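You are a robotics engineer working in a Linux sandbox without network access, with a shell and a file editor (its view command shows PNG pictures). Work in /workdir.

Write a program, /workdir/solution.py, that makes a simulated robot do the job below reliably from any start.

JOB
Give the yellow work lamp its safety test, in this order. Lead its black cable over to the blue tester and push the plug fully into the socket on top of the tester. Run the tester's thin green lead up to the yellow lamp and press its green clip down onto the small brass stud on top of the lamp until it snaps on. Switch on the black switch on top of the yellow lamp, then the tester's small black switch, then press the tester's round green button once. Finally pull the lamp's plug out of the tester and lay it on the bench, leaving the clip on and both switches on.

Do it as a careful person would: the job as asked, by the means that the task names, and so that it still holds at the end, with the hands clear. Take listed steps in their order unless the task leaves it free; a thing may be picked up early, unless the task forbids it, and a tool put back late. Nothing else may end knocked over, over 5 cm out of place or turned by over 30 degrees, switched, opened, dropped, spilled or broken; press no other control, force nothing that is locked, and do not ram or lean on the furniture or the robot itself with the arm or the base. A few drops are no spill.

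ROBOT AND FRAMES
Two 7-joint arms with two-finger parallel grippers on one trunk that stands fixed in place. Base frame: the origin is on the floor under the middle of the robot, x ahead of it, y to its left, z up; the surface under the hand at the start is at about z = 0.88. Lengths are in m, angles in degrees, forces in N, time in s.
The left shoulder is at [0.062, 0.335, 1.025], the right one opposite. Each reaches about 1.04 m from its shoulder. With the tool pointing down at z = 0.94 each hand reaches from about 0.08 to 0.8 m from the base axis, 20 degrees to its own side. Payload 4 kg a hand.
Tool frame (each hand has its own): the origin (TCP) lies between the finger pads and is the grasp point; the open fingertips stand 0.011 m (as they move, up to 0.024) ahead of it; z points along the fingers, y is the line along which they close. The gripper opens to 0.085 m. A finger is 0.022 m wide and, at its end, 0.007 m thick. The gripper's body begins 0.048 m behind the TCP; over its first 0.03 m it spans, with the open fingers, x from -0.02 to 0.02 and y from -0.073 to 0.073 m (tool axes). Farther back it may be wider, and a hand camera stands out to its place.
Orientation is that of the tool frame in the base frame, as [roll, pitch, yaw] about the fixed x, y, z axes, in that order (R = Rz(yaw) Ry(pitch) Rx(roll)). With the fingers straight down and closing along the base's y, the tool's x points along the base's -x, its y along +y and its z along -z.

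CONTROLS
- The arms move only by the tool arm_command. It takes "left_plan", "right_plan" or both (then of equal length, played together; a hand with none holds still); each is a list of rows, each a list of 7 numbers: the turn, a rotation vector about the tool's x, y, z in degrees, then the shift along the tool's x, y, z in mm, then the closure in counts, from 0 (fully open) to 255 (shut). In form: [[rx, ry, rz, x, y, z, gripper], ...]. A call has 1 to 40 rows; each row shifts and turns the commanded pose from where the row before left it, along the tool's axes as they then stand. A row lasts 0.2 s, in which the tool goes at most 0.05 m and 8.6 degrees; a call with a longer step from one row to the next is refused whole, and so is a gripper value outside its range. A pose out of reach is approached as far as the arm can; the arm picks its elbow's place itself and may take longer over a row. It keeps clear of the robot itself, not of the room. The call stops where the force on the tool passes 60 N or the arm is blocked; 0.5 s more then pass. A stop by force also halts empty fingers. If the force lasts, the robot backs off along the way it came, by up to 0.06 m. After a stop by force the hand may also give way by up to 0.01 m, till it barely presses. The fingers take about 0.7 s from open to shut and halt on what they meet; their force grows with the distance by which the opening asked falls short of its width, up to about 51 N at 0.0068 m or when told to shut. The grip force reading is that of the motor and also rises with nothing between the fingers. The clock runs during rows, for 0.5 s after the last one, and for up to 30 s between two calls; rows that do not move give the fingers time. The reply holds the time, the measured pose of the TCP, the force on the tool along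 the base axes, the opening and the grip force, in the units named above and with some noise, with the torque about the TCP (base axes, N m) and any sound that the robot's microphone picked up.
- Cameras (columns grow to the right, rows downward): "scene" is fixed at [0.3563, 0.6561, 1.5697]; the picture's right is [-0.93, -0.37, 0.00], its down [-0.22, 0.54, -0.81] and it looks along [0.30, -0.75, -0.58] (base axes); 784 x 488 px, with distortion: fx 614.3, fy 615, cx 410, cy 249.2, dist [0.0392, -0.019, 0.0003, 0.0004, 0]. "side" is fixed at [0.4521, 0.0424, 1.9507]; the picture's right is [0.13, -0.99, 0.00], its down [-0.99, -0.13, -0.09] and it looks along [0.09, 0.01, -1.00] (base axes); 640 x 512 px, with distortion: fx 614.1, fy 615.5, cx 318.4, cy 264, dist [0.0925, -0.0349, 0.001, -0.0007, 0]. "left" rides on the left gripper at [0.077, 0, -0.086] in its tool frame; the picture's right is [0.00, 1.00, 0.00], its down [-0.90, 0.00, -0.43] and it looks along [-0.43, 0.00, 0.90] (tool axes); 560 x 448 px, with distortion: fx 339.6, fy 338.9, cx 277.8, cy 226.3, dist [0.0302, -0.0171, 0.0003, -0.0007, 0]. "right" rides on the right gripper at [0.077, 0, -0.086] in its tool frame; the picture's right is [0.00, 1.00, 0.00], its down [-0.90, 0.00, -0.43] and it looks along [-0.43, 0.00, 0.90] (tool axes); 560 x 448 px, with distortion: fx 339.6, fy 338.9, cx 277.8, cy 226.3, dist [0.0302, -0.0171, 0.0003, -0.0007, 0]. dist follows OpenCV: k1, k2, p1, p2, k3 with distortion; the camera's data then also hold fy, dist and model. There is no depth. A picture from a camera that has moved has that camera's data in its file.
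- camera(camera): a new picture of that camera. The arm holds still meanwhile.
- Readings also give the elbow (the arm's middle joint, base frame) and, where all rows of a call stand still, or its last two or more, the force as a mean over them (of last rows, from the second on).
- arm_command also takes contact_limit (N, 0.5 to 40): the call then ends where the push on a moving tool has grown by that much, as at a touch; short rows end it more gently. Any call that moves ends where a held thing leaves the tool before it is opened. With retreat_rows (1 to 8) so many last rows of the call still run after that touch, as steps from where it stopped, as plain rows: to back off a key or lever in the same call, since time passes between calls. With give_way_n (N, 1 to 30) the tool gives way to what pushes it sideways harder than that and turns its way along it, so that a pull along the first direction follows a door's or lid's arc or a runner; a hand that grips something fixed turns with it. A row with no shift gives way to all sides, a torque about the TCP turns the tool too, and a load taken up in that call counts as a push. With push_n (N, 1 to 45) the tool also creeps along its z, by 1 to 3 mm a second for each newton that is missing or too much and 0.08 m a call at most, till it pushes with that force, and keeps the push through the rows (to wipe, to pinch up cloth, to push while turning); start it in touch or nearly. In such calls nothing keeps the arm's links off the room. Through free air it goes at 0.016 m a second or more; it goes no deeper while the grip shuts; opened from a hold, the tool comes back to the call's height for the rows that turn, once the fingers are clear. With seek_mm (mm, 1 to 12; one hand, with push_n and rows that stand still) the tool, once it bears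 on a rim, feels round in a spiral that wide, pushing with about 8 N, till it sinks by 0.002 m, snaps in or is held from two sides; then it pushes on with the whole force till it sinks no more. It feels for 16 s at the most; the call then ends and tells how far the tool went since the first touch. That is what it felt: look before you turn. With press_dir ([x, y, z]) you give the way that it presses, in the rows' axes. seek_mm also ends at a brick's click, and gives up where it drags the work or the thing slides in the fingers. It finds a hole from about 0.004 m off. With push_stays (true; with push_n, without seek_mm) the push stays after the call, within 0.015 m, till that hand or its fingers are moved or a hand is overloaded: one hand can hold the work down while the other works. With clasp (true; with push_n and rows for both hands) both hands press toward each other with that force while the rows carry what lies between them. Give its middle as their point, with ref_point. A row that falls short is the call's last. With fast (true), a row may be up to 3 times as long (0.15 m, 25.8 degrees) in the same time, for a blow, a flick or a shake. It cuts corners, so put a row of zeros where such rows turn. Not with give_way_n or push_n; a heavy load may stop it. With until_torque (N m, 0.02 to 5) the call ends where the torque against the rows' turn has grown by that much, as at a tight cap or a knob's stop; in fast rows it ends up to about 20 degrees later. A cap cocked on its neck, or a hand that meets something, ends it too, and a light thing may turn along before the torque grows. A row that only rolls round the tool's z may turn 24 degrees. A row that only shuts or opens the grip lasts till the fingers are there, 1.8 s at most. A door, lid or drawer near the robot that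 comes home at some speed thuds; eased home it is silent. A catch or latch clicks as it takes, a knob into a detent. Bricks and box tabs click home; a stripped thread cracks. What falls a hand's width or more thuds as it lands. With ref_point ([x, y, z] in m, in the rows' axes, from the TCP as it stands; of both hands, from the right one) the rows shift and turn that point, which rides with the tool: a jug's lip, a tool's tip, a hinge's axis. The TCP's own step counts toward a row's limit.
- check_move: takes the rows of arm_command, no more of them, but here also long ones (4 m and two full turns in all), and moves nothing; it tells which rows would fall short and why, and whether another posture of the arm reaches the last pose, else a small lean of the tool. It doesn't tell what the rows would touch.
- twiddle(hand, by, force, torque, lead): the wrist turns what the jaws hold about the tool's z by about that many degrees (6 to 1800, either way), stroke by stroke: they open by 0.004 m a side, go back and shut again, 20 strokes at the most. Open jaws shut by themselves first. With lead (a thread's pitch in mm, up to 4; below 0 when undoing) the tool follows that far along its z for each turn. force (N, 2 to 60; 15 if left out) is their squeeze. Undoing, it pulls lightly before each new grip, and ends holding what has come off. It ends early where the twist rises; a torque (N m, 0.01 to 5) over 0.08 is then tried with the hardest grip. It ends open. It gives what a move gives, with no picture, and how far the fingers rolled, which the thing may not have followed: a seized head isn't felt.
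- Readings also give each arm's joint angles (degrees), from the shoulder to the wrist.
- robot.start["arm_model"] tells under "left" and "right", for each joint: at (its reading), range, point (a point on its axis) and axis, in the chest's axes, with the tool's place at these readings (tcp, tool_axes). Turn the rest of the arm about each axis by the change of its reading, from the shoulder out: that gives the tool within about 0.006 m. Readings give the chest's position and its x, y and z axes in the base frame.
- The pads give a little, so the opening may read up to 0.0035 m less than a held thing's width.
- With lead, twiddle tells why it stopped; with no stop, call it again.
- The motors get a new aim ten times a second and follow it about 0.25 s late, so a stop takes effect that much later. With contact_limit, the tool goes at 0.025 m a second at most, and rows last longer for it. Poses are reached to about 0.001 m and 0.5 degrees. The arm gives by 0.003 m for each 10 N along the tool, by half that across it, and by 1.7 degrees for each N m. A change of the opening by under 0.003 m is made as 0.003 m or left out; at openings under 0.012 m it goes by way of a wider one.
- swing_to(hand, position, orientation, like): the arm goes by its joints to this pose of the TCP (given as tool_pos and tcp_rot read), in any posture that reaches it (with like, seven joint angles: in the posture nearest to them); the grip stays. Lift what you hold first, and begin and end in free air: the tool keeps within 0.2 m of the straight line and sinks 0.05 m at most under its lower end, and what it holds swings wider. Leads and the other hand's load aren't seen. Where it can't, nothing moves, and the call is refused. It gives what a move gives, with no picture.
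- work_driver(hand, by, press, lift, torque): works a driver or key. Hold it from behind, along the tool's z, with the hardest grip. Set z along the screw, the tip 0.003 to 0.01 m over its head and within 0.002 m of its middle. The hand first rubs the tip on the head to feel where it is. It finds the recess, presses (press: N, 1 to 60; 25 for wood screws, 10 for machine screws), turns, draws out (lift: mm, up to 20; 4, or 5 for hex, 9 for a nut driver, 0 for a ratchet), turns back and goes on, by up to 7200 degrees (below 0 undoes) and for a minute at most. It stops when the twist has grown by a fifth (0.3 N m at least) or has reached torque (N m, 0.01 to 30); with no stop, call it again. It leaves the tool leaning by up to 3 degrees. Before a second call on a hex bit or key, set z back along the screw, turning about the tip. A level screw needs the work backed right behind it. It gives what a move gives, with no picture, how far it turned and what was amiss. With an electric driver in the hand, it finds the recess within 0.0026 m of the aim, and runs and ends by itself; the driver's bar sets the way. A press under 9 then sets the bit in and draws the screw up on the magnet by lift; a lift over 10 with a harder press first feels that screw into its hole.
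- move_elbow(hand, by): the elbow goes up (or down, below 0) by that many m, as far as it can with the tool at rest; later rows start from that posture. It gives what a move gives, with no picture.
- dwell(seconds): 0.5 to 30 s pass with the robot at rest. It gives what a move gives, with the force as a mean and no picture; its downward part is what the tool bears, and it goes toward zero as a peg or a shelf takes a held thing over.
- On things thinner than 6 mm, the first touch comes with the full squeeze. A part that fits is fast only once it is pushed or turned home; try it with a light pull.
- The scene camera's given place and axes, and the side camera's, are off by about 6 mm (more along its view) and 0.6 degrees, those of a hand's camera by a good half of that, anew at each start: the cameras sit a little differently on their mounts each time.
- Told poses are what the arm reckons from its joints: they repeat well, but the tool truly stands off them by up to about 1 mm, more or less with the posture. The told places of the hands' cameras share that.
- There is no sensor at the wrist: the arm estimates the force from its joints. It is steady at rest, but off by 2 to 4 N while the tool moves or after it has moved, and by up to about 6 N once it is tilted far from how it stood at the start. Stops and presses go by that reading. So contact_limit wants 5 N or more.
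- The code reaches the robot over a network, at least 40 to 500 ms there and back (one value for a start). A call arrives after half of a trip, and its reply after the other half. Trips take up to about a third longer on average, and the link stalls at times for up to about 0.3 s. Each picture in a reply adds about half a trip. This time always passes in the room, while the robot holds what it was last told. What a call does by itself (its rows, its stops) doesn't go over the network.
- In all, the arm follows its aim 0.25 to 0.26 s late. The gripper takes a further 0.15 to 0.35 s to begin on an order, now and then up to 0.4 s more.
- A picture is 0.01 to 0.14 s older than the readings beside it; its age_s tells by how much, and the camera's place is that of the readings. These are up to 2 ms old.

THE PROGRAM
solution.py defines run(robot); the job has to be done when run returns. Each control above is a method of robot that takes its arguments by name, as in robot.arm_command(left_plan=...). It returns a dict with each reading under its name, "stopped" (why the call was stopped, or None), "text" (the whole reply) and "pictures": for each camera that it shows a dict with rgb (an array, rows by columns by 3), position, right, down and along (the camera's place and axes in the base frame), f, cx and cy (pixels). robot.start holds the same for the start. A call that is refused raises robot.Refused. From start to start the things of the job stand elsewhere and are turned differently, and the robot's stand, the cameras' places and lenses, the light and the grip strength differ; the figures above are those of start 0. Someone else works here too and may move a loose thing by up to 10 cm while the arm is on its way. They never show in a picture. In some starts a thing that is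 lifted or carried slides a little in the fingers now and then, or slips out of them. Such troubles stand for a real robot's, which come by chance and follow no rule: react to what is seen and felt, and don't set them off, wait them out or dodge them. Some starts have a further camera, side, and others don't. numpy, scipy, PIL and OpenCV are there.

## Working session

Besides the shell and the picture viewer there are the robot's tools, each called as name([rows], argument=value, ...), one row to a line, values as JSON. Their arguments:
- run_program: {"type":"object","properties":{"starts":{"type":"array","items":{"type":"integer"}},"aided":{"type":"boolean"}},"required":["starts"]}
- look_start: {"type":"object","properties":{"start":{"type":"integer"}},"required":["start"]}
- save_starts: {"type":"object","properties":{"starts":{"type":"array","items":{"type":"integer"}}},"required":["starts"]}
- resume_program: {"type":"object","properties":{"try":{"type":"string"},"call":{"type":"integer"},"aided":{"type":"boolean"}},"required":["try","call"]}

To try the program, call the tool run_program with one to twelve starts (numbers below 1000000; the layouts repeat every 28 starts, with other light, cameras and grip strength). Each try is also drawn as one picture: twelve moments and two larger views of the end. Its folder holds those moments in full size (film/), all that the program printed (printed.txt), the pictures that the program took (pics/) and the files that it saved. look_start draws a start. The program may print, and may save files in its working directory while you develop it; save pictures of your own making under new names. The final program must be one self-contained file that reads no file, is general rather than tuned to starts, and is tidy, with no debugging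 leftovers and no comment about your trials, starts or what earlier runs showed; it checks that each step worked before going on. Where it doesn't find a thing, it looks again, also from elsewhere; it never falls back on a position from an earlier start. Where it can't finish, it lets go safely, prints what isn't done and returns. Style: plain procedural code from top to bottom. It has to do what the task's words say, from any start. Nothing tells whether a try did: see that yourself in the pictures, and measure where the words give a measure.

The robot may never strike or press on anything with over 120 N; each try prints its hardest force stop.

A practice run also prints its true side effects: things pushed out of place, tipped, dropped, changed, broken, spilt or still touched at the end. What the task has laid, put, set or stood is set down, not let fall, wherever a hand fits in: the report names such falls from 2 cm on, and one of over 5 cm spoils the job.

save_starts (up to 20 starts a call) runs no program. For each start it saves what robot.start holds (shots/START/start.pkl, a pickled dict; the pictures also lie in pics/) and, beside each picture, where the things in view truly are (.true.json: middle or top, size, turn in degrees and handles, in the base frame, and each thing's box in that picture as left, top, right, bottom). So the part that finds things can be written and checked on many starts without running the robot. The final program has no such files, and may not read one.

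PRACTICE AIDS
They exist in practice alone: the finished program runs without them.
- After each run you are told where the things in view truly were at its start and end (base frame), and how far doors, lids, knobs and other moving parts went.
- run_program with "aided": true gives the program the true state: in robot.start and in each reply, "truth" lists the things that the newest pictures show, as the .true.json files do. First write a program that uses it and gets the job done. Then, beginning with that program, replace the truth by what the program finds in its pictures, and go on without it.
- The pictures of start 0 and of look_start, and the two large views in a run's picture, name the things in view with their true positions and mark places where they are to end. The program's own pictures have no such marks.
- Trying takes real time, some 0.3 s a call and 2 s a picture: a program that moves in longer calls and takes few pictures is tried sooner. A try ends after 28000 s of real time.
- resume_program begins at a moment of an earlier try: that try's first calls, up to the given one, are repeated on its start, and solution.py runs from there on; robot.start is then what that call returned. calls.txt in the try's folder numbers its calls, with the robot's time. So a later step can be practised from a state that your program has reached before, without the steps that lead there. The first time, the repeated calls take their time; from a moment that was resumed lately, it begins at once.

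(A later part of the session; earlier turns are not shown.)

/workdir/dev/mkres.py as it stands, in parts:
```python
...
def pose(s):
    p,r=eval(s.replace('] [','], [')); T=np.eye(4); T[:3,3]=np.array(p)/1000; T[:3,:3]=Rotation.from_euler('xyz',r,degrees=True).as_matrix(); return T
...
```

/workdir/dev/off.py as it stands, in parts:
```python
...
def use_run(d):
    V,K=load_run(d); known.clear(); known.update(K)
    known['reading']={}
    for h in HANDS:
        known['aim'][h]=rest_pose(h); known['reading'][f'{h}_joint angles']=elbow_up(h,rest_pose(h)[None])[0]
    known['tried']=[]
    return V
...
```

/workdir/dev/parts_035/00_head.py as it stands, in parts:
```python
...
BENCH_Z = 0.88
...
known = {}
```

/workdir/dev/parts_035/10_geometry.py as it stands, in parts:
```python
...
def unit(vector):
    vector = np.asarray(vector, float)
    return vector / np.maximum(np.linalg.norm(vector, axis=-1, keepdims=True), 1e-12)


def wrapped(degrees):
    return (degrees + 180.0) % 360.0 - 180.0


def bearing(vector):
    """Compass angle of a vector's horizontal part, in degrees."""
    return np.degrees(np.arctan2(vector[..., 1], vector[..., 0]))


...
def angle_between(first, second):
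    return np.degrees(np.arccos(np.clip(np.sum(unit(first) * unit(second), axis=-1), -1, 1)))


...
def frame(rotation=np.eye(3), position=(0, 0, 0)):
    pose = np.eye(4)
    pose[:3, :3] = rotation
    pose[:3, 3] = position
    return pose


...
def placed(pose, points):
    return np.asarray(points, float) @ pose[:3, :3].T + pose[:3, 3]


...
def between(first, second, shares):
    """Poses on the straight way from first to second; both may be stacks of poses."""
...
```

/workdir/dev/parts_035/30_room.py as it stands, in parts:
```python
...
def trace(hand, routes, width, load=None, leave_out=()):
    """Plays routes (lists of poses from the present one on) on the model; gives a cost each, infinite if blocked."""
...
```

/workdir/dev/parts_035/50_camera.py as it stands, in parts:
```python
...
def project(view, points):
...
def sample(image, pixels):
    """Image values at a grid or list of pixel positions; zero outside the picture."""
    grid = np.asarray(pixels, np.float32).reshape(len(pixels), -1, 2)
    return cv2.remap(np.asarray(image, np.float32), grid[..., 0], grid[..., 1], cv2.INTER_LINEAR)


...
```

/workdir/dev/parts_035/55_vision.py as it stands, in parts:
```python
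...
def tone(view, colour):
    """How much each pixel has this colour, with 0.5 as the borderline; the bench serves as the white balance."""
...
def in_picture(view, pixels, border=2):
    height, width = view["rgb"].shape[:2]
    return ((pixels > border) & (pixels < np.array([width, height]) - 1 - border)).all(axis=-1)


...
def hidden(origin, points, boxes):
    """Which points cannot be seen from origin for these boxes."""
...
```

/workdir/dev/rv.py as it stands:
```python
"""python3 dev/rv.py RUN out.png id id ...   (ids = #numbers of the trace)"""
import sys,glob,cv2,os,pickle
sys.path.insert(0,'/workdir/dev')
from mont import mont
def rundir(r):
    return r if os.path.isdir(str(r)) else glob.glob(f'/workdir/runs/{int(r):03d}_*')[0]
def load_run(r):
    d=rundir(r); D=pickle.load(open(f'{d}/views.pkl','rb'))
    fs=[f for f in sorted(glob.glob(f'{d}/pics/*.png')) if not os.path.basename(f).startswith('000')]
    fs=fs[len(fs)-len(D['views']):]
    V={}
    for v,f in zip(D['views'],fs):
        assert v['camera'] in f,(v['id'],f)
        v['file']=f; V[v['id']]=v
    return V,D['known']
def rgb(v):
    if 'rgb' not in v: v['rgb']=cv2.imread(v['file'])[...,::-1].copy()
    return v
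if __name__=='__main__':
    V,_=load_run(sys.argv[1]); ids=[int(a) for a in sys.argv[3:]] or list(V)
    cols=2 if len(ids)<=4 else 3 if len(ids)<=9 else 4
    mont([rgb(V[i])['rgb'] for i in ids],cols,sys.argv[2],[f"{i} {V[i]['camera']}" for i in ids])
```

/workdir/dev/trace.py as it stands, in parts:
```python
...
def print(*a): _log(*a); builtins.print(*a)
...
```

View /tmp/a.png

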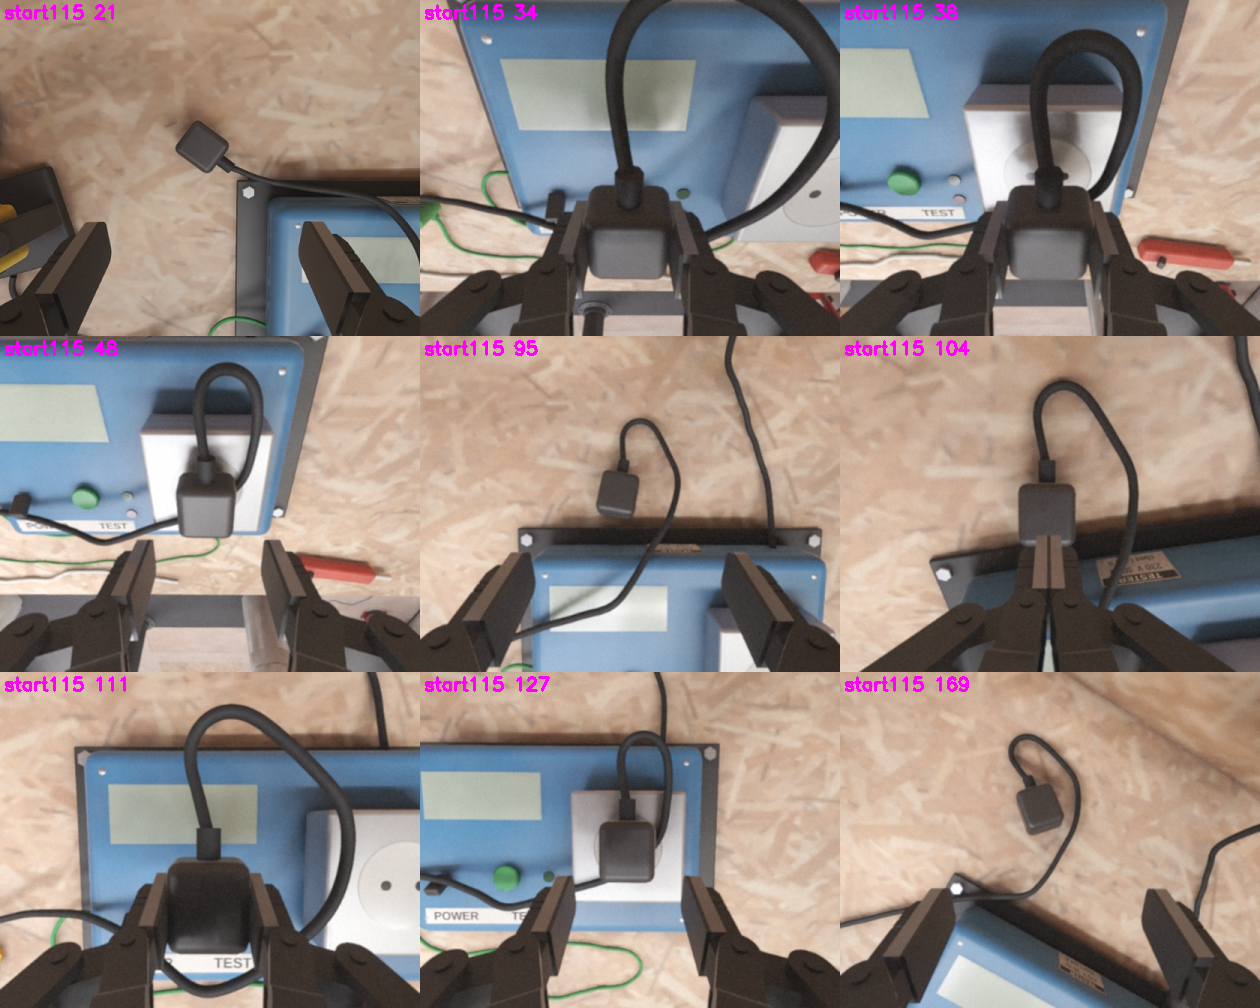

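```bash
cd /workdir; cat > dev/w1.py <<'EOF'
"""trace the cable from the plug in the first close views of each run"""
import sys; sys.path.insert(0,'/workdir/dev')
from off import *
import re,glob,time
def P(a,b): return frame(Rotation.from_euler('xyz',eval(b),degrees=True).as_matrix(),np.array(eval(a))/1000)
def finds(run,name='plug'):
    L=open(f'runs/{run}/trace.txt').read().splitlines(); out=[]; last=None
    for l in L:
        m=re.search(rf'best_find {name} \(([v\d,]+)(\.\.4)?\).*-> \(\[\[([^\]]*)\] \[([^\]]*)\]\],([\d.]+)\)',l)
        if m: last=([int(x[1:]) for x in m.group(1).split(',')],P(m[3],m[4]),float(m[5]),m[2])
        if 'find_loose -> True' in l and last: out.append(last); last=None
    return out
def crop(v,c,size=300):
    im=v['rgb'].copy(); px=project(v,c)
    for k,q in enumerate(px): cv2.circle(im,tuple(np.clip(q,-999,999).astype(int)),3,(255,0,0) if k>1 else (0,255,0),-1)
    return cv2.resize(im[:380,40:520],(size,size*380//480),interpolation=cv2.INTER_AREA)
def sheet(ims,cols,out='/tmp/a.png'):
    ims=list(ims)
    while len(ims)%cols: ims.append(ims[0]*0)
    cv2.imwrite(out,np.vstack([np.hstack(ims[i:i+cols]) for i in range(0,len(ims),cols)])[...,::-1])
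def latest():
    best={}
    for d in sorted(glob.glob('runs/0[23]*')):
        if os.path.exists(d+'/views.pkl') and 'find_tester' in open(d+'/trace.txt').read(): best[int(d.split('start')[1])%28]=d[5:]
    return best
def start_lamp(run):
    L=open(f'runs/{run}/trace.txt').read()
    m=re.search(r'fit \(.*-> \(\[\[([^\]]*)\] \[([^\]]*)\]\],[\d.]+\).*\n(.*stud_ev.*\n)*.*find_lamp -> True',L)
    return P(m[1],m[2])
EOF
cat > /tmp/t2.py <<'EOF'
from w1 import *
def follow_cable(views, colour, start, steps, step=0.012):
    strands=[]
    for view in views:
        shade=np.clip(tone(view,colour),0,1)
        blobs=cv2.morphologyEx(shade,cv2.MORPH_OPEN,cv2.getStructuringElement(cv2.MORPH_ELLIPSE,(21,21)))
        strands.append(cv2.GaussianBlur(shade-0.45*blobs,(0,0),1.5))
    nudges=np.array(list(itertools.product((-0.4,0,0.4),repeat=3)))
    courses,scores=np.array([start]),np.zeros(1)
    for _ in range(steps):
        ways=unit(courses[:,-1]-courses[:,-2])[:,None]
        onward=unit(ways+nudges+known['random'].normal(0,0.08,(len(ways),len(nudges),3)))
        ahead=courses[:,-1,None]+step*onward
        seen=[]
        for view,image in zip(views,strands):
            pixels=project(view,ahead)
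            clear=in_picture(view,pixels)&~hidden(view['pose'][:3,3],ahead,view['screens'])
            seen.append(np.where(clear,sample(image,pixels),0.5))
        gain=np.mean(seen,axis=0)+np.min(seen,axis=0)-(angle_between(ways,onward)/50)**2-2*(ahead[...,2]<BENCH_Z)
        total=(scores[:,None]+gain).ravel()
        order=np.argsort(-total)
        _,first=np.unique(np.round(ahead.reshape(-1,3)[order]/0.002),axis=0,return_index=True)
        keep=order[np.sort(first)[:300]]
        courses=np.concatenate([courses[keep//len(nudges)],ahead.reshape(-1,3)[keep,None]],axis=1); scores=total[keep]
    return courses[0]
ims=[]
B=latest()
for L in map(int,sys.argv[1:]):
    run=B[L]; V=use_run('runs/'+run); ids,pose,score,_=finds(run)[0]; vs=[rgb(V[i]) for i in ids]
    t=time.time(); c=follow_cable(vs,'black',[placed(pose,(0,y,0.001)) for y in (-0.022,-0.034)],20)
    h=np.unwrap(bearing(np.diff(c,axis=0)),period=360)
    print(L,run,round(score,2),round(time.time()-t,2),np.round(h-h[0]).astype(int)[::2].tolist(),np.round((c[::4,2]-BENCH_Z)*1000).astype(int).tolist())
    for v in vs[:2]:
        im=crop(v,c,250); cv2.putText(im,f'L{L}',(3,14),0,0.5,(255,0,255),2); ims.append(im)
sheet(ims,6)
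EOF
cp /tmp/t2.py dev/w2.py; cd /workdir; PYTHONPATH=dev python3 dev/w2.py 0 1 2 3 4 5 6 7 8 9 10 11 12 13 14
```

```text
Traceback (most recent call last):
  File "/workdir/dev/w2.py", line 1, in <module>
    from w1 import *
  File "/workdir/dev/w1.py", line 3, in <module>
    from off import *
  File "/workdir/dev/off.py", line 3, in <module>
    from rv import load_run, rgb
  File "/workdir/dev/rv.py", line 2, in <module>
    import sys,glob,cv2,os,pickle
ModuleNotFoundError: No module named 'cv2'
```

View /tmp/a.png

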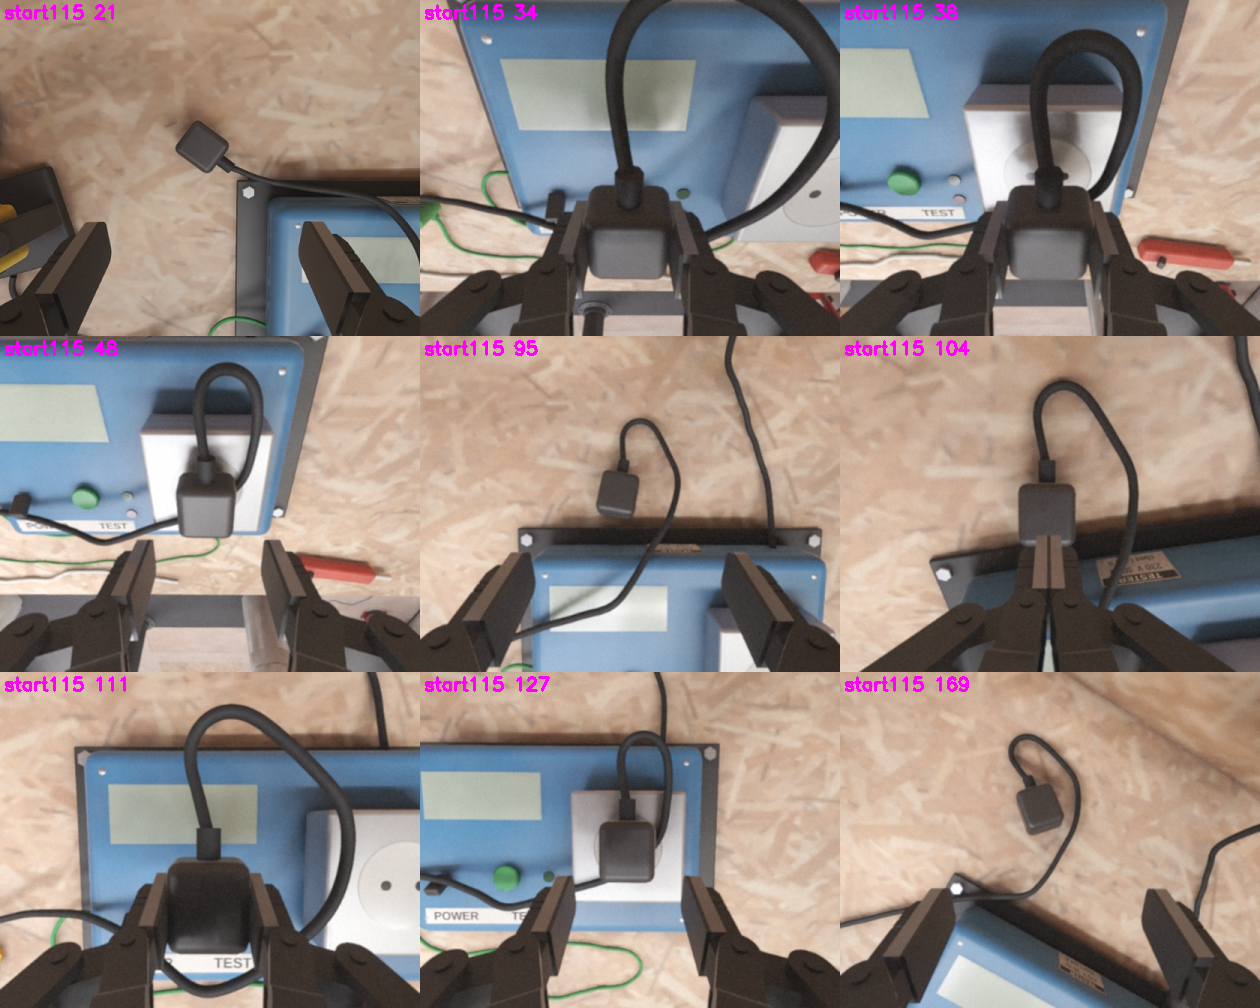

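```bash
cd /workdir; python3 dev/w2.py 0 1 2 3 4 5 6 7 8 9 10 11 12 13 14
```

```text
0 032_start84 0.92 0.53 [0, 29, 57, 83, 119, 121, 116, 111, 104, 103, 102] [25, 11, 3, 8, 10, 9]
1 032_start85 0.92 0.53 [0, 20, 17, 51, 65, 82, 77, 81, 80, 76, 78] [32, 19, 4, 3, 2, 1]
2 032_start86 0.91 0.51 [0, 0, -8, 4, 5, 15, 5, 51, 103, 125, 115] [31, 22, 18, 20, 9, 4]
3 035_start115 0.92 0.51 [0, 21, 13, 27, 27, 26, 19, 3, -12, -8, -13] [32, 23, 30, 37, 24, 7]
4 032_start88 0.73 0.53 [0, 10, -4, -22, -18, -17, -35, -43, -36, -52, -63] [32, 25, 7, 3, 7, 3]
5 035_start117 0.9 0.53 [0, -6, -17, -15, 8, 22, 4, 7, 11, 11, 9] [30, 25, 18, 6, 2, 2]
6 035_start118 0.92 0.52 [0, 10, 31, 63, 124, 176, 211, 162, 164, 171, 133] [23, 10, 8, 46, 90, 130]
7 035_start119 0.89 0.53 [0, 12, 46, 75, 123, 135, 129, 146, 140, 137, 130] [32, 24, 1, 5, 2, 1]
8 035_start120 0.91 0.56 [0, 5, 30, 46, 68, 83, 87, 87, 91, 81, 86] [25, 8, 9, 1, 2, 0]
9 035_start121 0.92 0.53 [0, 15, 40, 79, 117, 142, 136, 159, 149, 153, 166] [18, 2, 11, 5, 7, 4]
10 035_start122 0.89 0.51 [0, -37, -89, -162, -181, -108, -117, -134, -106, -77, -82] [18, 3, 40, 84, 126, 168]
11 035_start123 0.82 0.53 [0, -3, 17, 33, 37, 39, 29, 23, 30, 63, 67] [31, 16, 1, 14, 11, 3]
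12 031_start68 0.9 0.53 [0, 6, 3, 2, 0, -19, -24, -33, -48, -47, -47] [31, 22, 18, 12, 10, 9]
13 031_start69 0.78 0.53 [0, 9, 17, 43, 79, 115, 212, 225, 241, 233, 220] [23, 4, 13, 45, 86, 120]
14 032_start98 0.81 0.5 [0, 15, 11, 26, 61, 88, 104, 119, 134, 140, 140] [25, 6, 5, 5, 5, 4]
```

View /tmp/a.png

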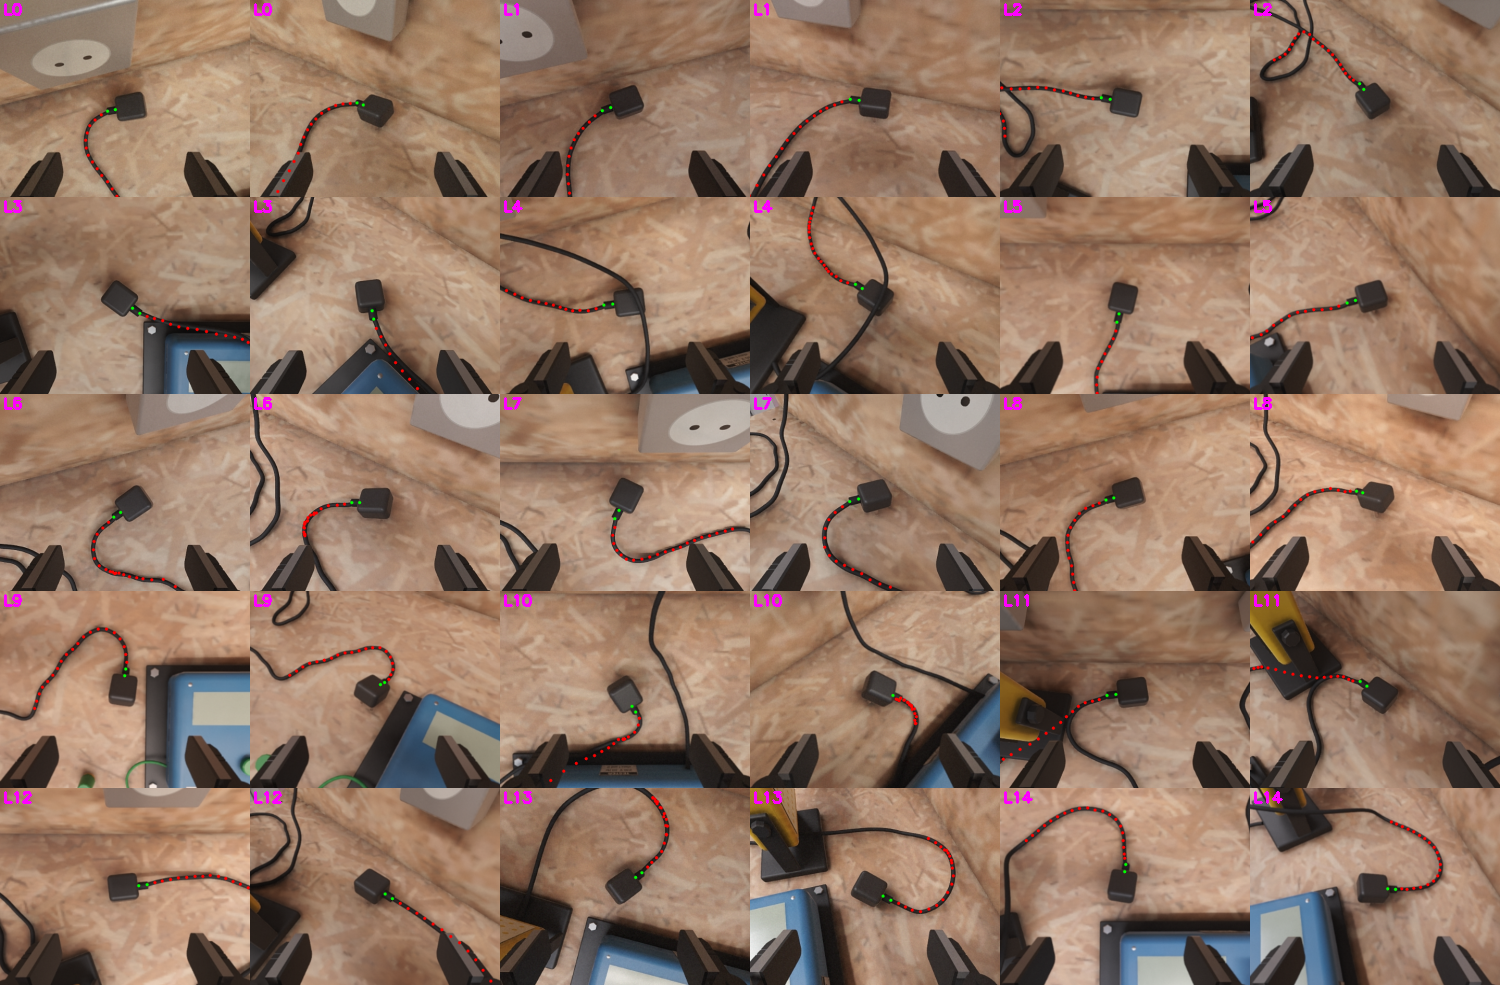

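```bash
cd /workdir; sed -i 's/-2\*(ahead\[...,2\]<BENCH_Z)/-2*(ahead[...,2]<BENCH_Z)-6*(ahead[...,2]-BENCH_Z)-0.5*onward[...,2]**2/; s/sample(image,pixels),0.5)/sample(image,pixels),0.4)/; s/shade-0.45\*blobs/shade-0.55*blobs/' dev/w2.py; python3 dev/w2.py 15 16 17 18 19 20 21 22 23 24 25 26 27 10 11
```

```text
15 035_start127 0.94 0.56 [0, 22, 46, 9, -3, -44, -64, -60, -36, -27, -20] [34, 20, 4, 0, 2, 2]
16 035_start128 0.91 0.55 [0, 8, 25, 11, 16, 11, 14, 1, -1, -2, -5] [32, 20, 3, 1, 1, 1]
17 031_start73 0.84 0.51 [0, 25, 48, 95, 100, 117, 203, 256, 291, 286, 266] [30, 21, 1, 14, 45, 31]
18 031_start74 0.84 0.52 [0, 8, 5, 45, 83, 109, 96, 106, 108, 99, 106] [24, 5, 5, 3, 3, 3]
19 035_start131 0.77 0.54 [0, 3, 10, 68, 160, 172, 178, 198, 215, 233, 254] [29, 17, 47, 74, 68, 51]
20 035_start132 0.79 0.55 [0, -6, 4, 24, 47, 58, 77, 88, 95, 110, 112] [21, 16, 11, 3, 5, 4]
21 032_start77 0.89 0.54 [0, 9, 38, 53, 69, 76, 59, 61, 69, 62, 63] [27, 14, 0, 0, 1, 1]
22 032_start78 0.88 0.54 [0, 14, 14, 5, -4, 1, -2, 6, 8, 9, 3] [33, 32, 17, 6, 1, 1]
23 032_start79 0.91 0.54 [0, 8, -2, 3, 3, 29, 41, 42, 51, 54, 59] [28, 12, 0, 2, 3, 2]
24 032_start80 0.9 0.52 [0, 10, 16, 7, -4, -10, -27, -26, -24, -23, -18] [28, 16, 3, 3, 2, 1]
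25 032_start81 0.93 0.52 [0, 7, -17, -28, -18, -23, -26, -25, -30, -53, -55] [31, 23, 7, 1, 1, 1]
26 032_start82 0.93 0.53 [0, 6, -11, -20, -24, -19, -30, -33, -31, -21, -20] [31, 18, 5, 5, 3, 1]
27 032_start83 0.9 0.51 [0, 6, -22, -44, -39, -53, -70, -88, -105, -108, -121] [30, 17, 10, 3, 2, 2]
10 035_start122 0.89 0.52 [0, -29, -83, -116, -96, -102, -106, -130, -126, -133, -121] [18, 3, 4, 3, 1, 2]
11 035_start123 0.82 0.55 [0, -3, 14, 15, 40, 45, 36, 23, 33, 65, 68] [31, 16, 0, 3, 6, 2]
```

View /tmp/a.png

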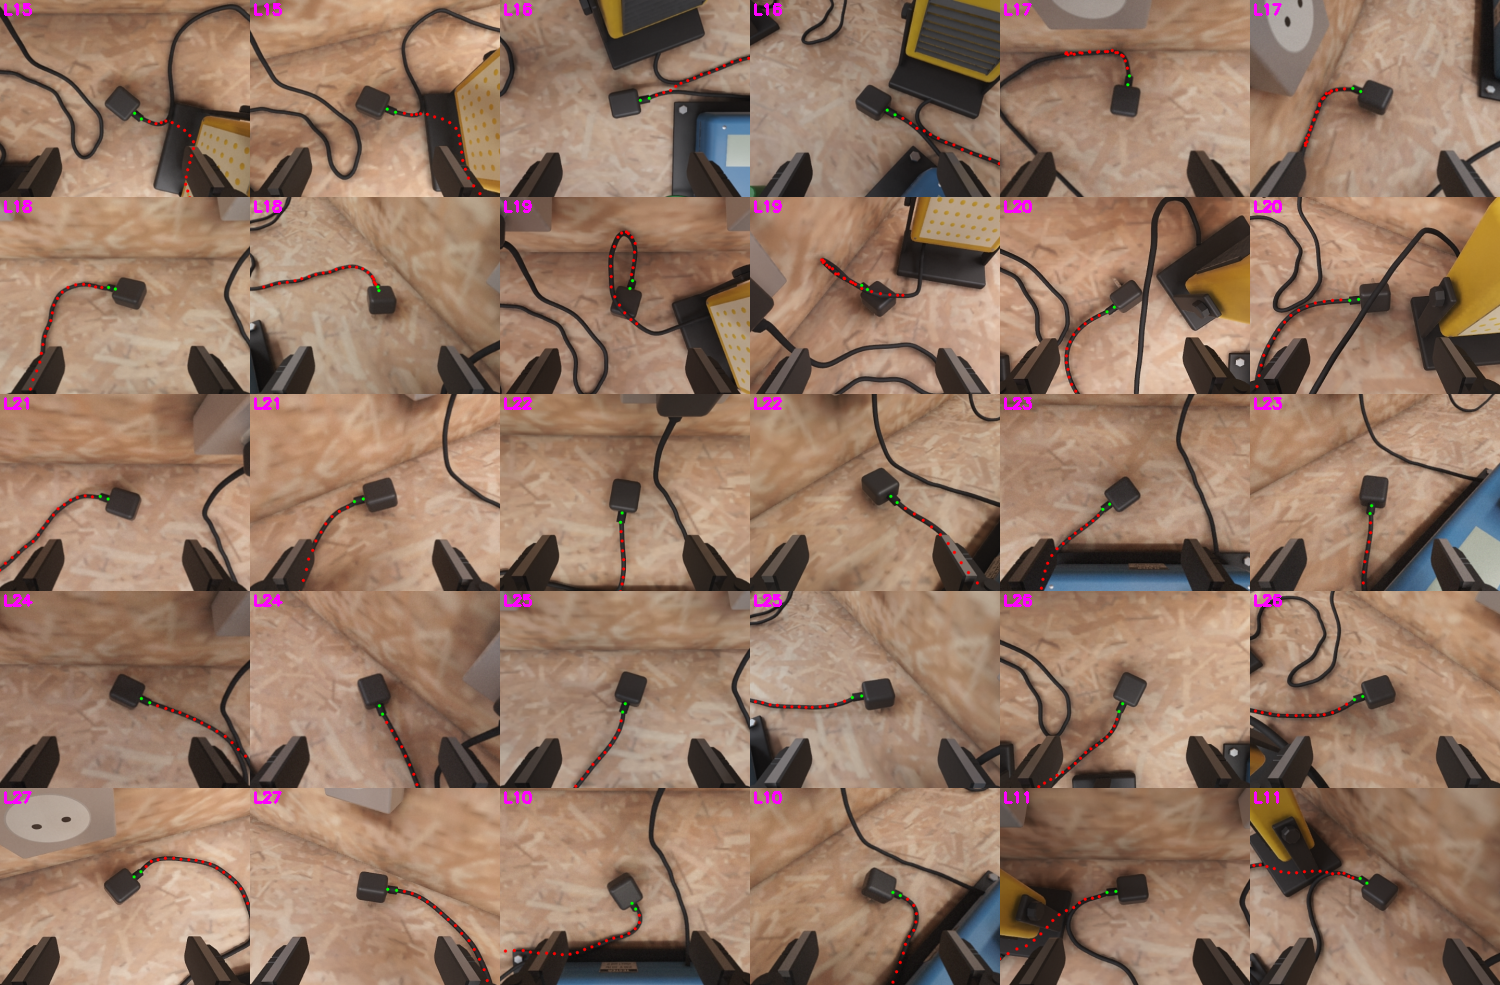

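```bash
cd /workdir; sed -n '/^def follow_cable/,/return courses/p' dev/w2.py > dev/wf.py; cat > dev/w3.py <<'EOF'
from w1 import *
exec(open('/workdir/dev/wf.py').read())
rows=[]
for d in sorted(glob.glob('runs/02[6-9]*')+glob.glob('runs/03[1-9]*')):
    run=d[5:]
    if not os.path.exists(d+'/views.pkl'): continue
    T=open(d+'/trace.txt').read()
    if 'find_tester' not in T: continue
    V=use_run(d); L=T.splitlines(); last=None; lamp=start_lamp(run)
    for i,l in enumerate(L):
        m=re.search(r'best_find plug \(([v\d,]+)(\.\.4)?\).*-> \(\[\[([^\]]*)\] \[([^\]]*)\]\],([\d.]+)\)',l)
        if m: last=([int(x[1:]) for x in m.group(1).split(',')],P(m[3],m[4]))
        m=re.search(r'bring_in_low (\w+) \[\[([^\]]*)\] \[([^\]]*)\]\]',l)
        if m:
            goal=P(m[2],m[3]); ids,pose=last; vs=[rgb(V[k]) for k in ids]
            c=follow_cable(vs,'black',[placed(pose,(0,y,0.001)) for y in (-0.022,-0.034)],20)
            pol=np.unwrap(bearing(np.vstack([c,lamp[:3,3]])-pose[:3,3]),period=360); W0=pol[-1]-pol[0]
            spin=np.unwrap([bearing(-p[:3,1]) for p in between(pose,goal,np.linspace(0,1,9))],period=360); spin=spin[-1]-spin[0]
            chord=wrapped(bearing((lamp-goal)[:3,3])-bearing((lamp-pose)[:3,3]))
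            ev=[]
            for x in L[i+1:]:
                if re.search(r'find_loose (plug|clip)$|unplug \(',x): break
                k=re.search(r"'push_n': (\d+)(.*?)\}",x)
                if k and k[1]!='2': ev.append(('s' if 'seek' in k[2] else '')+k[1]+('*' if 'snap' in x else ''))
                if 'press_on_plug'==x.split()[-1]: ev.append('P')
            w=re.findall(r'close_on (\w)\w+ plug .* 0\.0(\d\d)','\n'.join(L[:i]))[-1]
            rows.append((W0-spin+chord,f"{run} L{int(run.split('start')[1])%28} {''.join(w)} {'wall' if goal[1,0]>0 else 'robot'} W0 {W0:.0f} spin {spin:.0f} chord {chord:.0f} : {' '.join(ev)}"))
for w,r in sorted(rows): print(f'{w:5.0f}',r)
EOF
python3 dev/w3.py
```

```text
 -291 035_start127 L15 r36 wall W0 -188 spin 168 chord 65 : 25 45 P 25*
 -280 031_start68 L12 l36 wall W0 -127 spin 84 chord -69 : 25 45*
 -278 032_start80 L24 r40 wall W0 -119 spin 114 chord -44 : 25 45*
 -276 035_start115 L3 r36 wall W0 -246 spin 10 chord -20 : 25 45 P 25 45 P 25 45
 -276 035_start115 L3 r36 wall W0 -121 spin 127 chord -28 : 25 45 P 25 45 P 25 45
 -275 035_start115 L3 l40 wall W0 -293 spin -52 chord -34 : 25 45*
 -264 031_start66 L10 r36 wall W0 -92 spin 148 chord -25 : 25*
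 -264 035_start122 L10 r36 wall W0 -91 spin 148 chord -25 : 25 45*
 -256 032_start83 L27 r40 wall W0 -135 spin 66 chord -55 : 25 45*
 -125 035_start123 L11 r40 robot W0 6 spin 84 chord -48 : 25 45*
 -122 032_start78 L22 r36 robot W0 -83 spin 9 chord -30 : s15 25 45 P 25*
  -96 031_start59 L3 r36 robot W0 -121 spin -54 chord -28 : 25 45*
  -90 035_start119 L7 l36 robot W0 4 spin 26 chord -68 : s15 25 45*
  -90 031_start91 L7 l36 robot W0 4 spin 27 chord -68 : 25 45*
  -79 035_start117 L5 r36 robot W0 -34 spin 13 chord -32 : 25 45*
  -78 031_start61 L5 r36 robot W0 -34 spin 13 chord -31 : 25 45*
  -78 032_start79 L23 l36 robot W0 -4 spin 54 chord -20 : 25 45*
  -76 032_start81 L25 r36 robot W0 -24 spin 18 chord -33 : 25 45*
   47 035_start132 L20 r40 wall W0 8 spin -74 chord -35 : s15 25 45 P 25 45*
   51 035_start128 L16 l36 wall W0 63 spin 78 chord 66 : s15 25 45*
   78 032_start88 L4 l40 wall W0 57 spin -87 chord -66 : 25 45*
   79 031_start69 L13 l36 wall W0 164 spin 38 chord -46 : 25 45*
   83 031_start70 L14 r36 wall W0 125 spin 9 chord -33 : 25 45*
   84 032_start98 L14 r36 wall W0 126 spin 9 chord -33 : 25 45*
   88 032_start84 L0 l40 wall W0 62 spin -84 chord -57 : s15 25 45*
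   90 031_start73 L17 l36 wall W0 158 spin 9 chord -60 : 25 45*
   90 032_start86 L2 r36 wall W0 69 spin -79 chord -57 : 25 45*
   93 032_start82 L26 r40 wall W0 15 spin -155 chord -77 : 25*
  100 032_start85 L1 l40 wall W0 42 spin -95 chord -37 : 25 45 P 25 45*
  102 031_start74 L18 l40 wall W0 73 spin -66 chord -36 : s15 25 45 P 25 45*
  103 031_start64 L8 l40 wall W0 67 spin -89 chord -53 : 25 45*
  104 035_start120 L8 l40 wall W0 67 spin -89 chord -53 : 25 45*
  105 032_start77 L21 r40 wall W0 64 spin -71 chord -30 : s15 25 45 P 25 45*
  105 035_start121 L9 l36 wall W0 135 spin 8 chord -21 : 25*
  105 031_start65 L9 l36 wall W0 135 spin 8 chord -21 : 25 45*
  106 031_start62 L6 l40 wall W0 45 spin -109 chord -49 : 25 45*
  106 035_start118 L6 l40 wall W0 46 spin -109 chord -49 : 25 45 P 25 45*
  416 035_start131 L19 l36 wall W0 268 spin 17 chord 165 : s15 25 45 P 25 45 P 25 45
```

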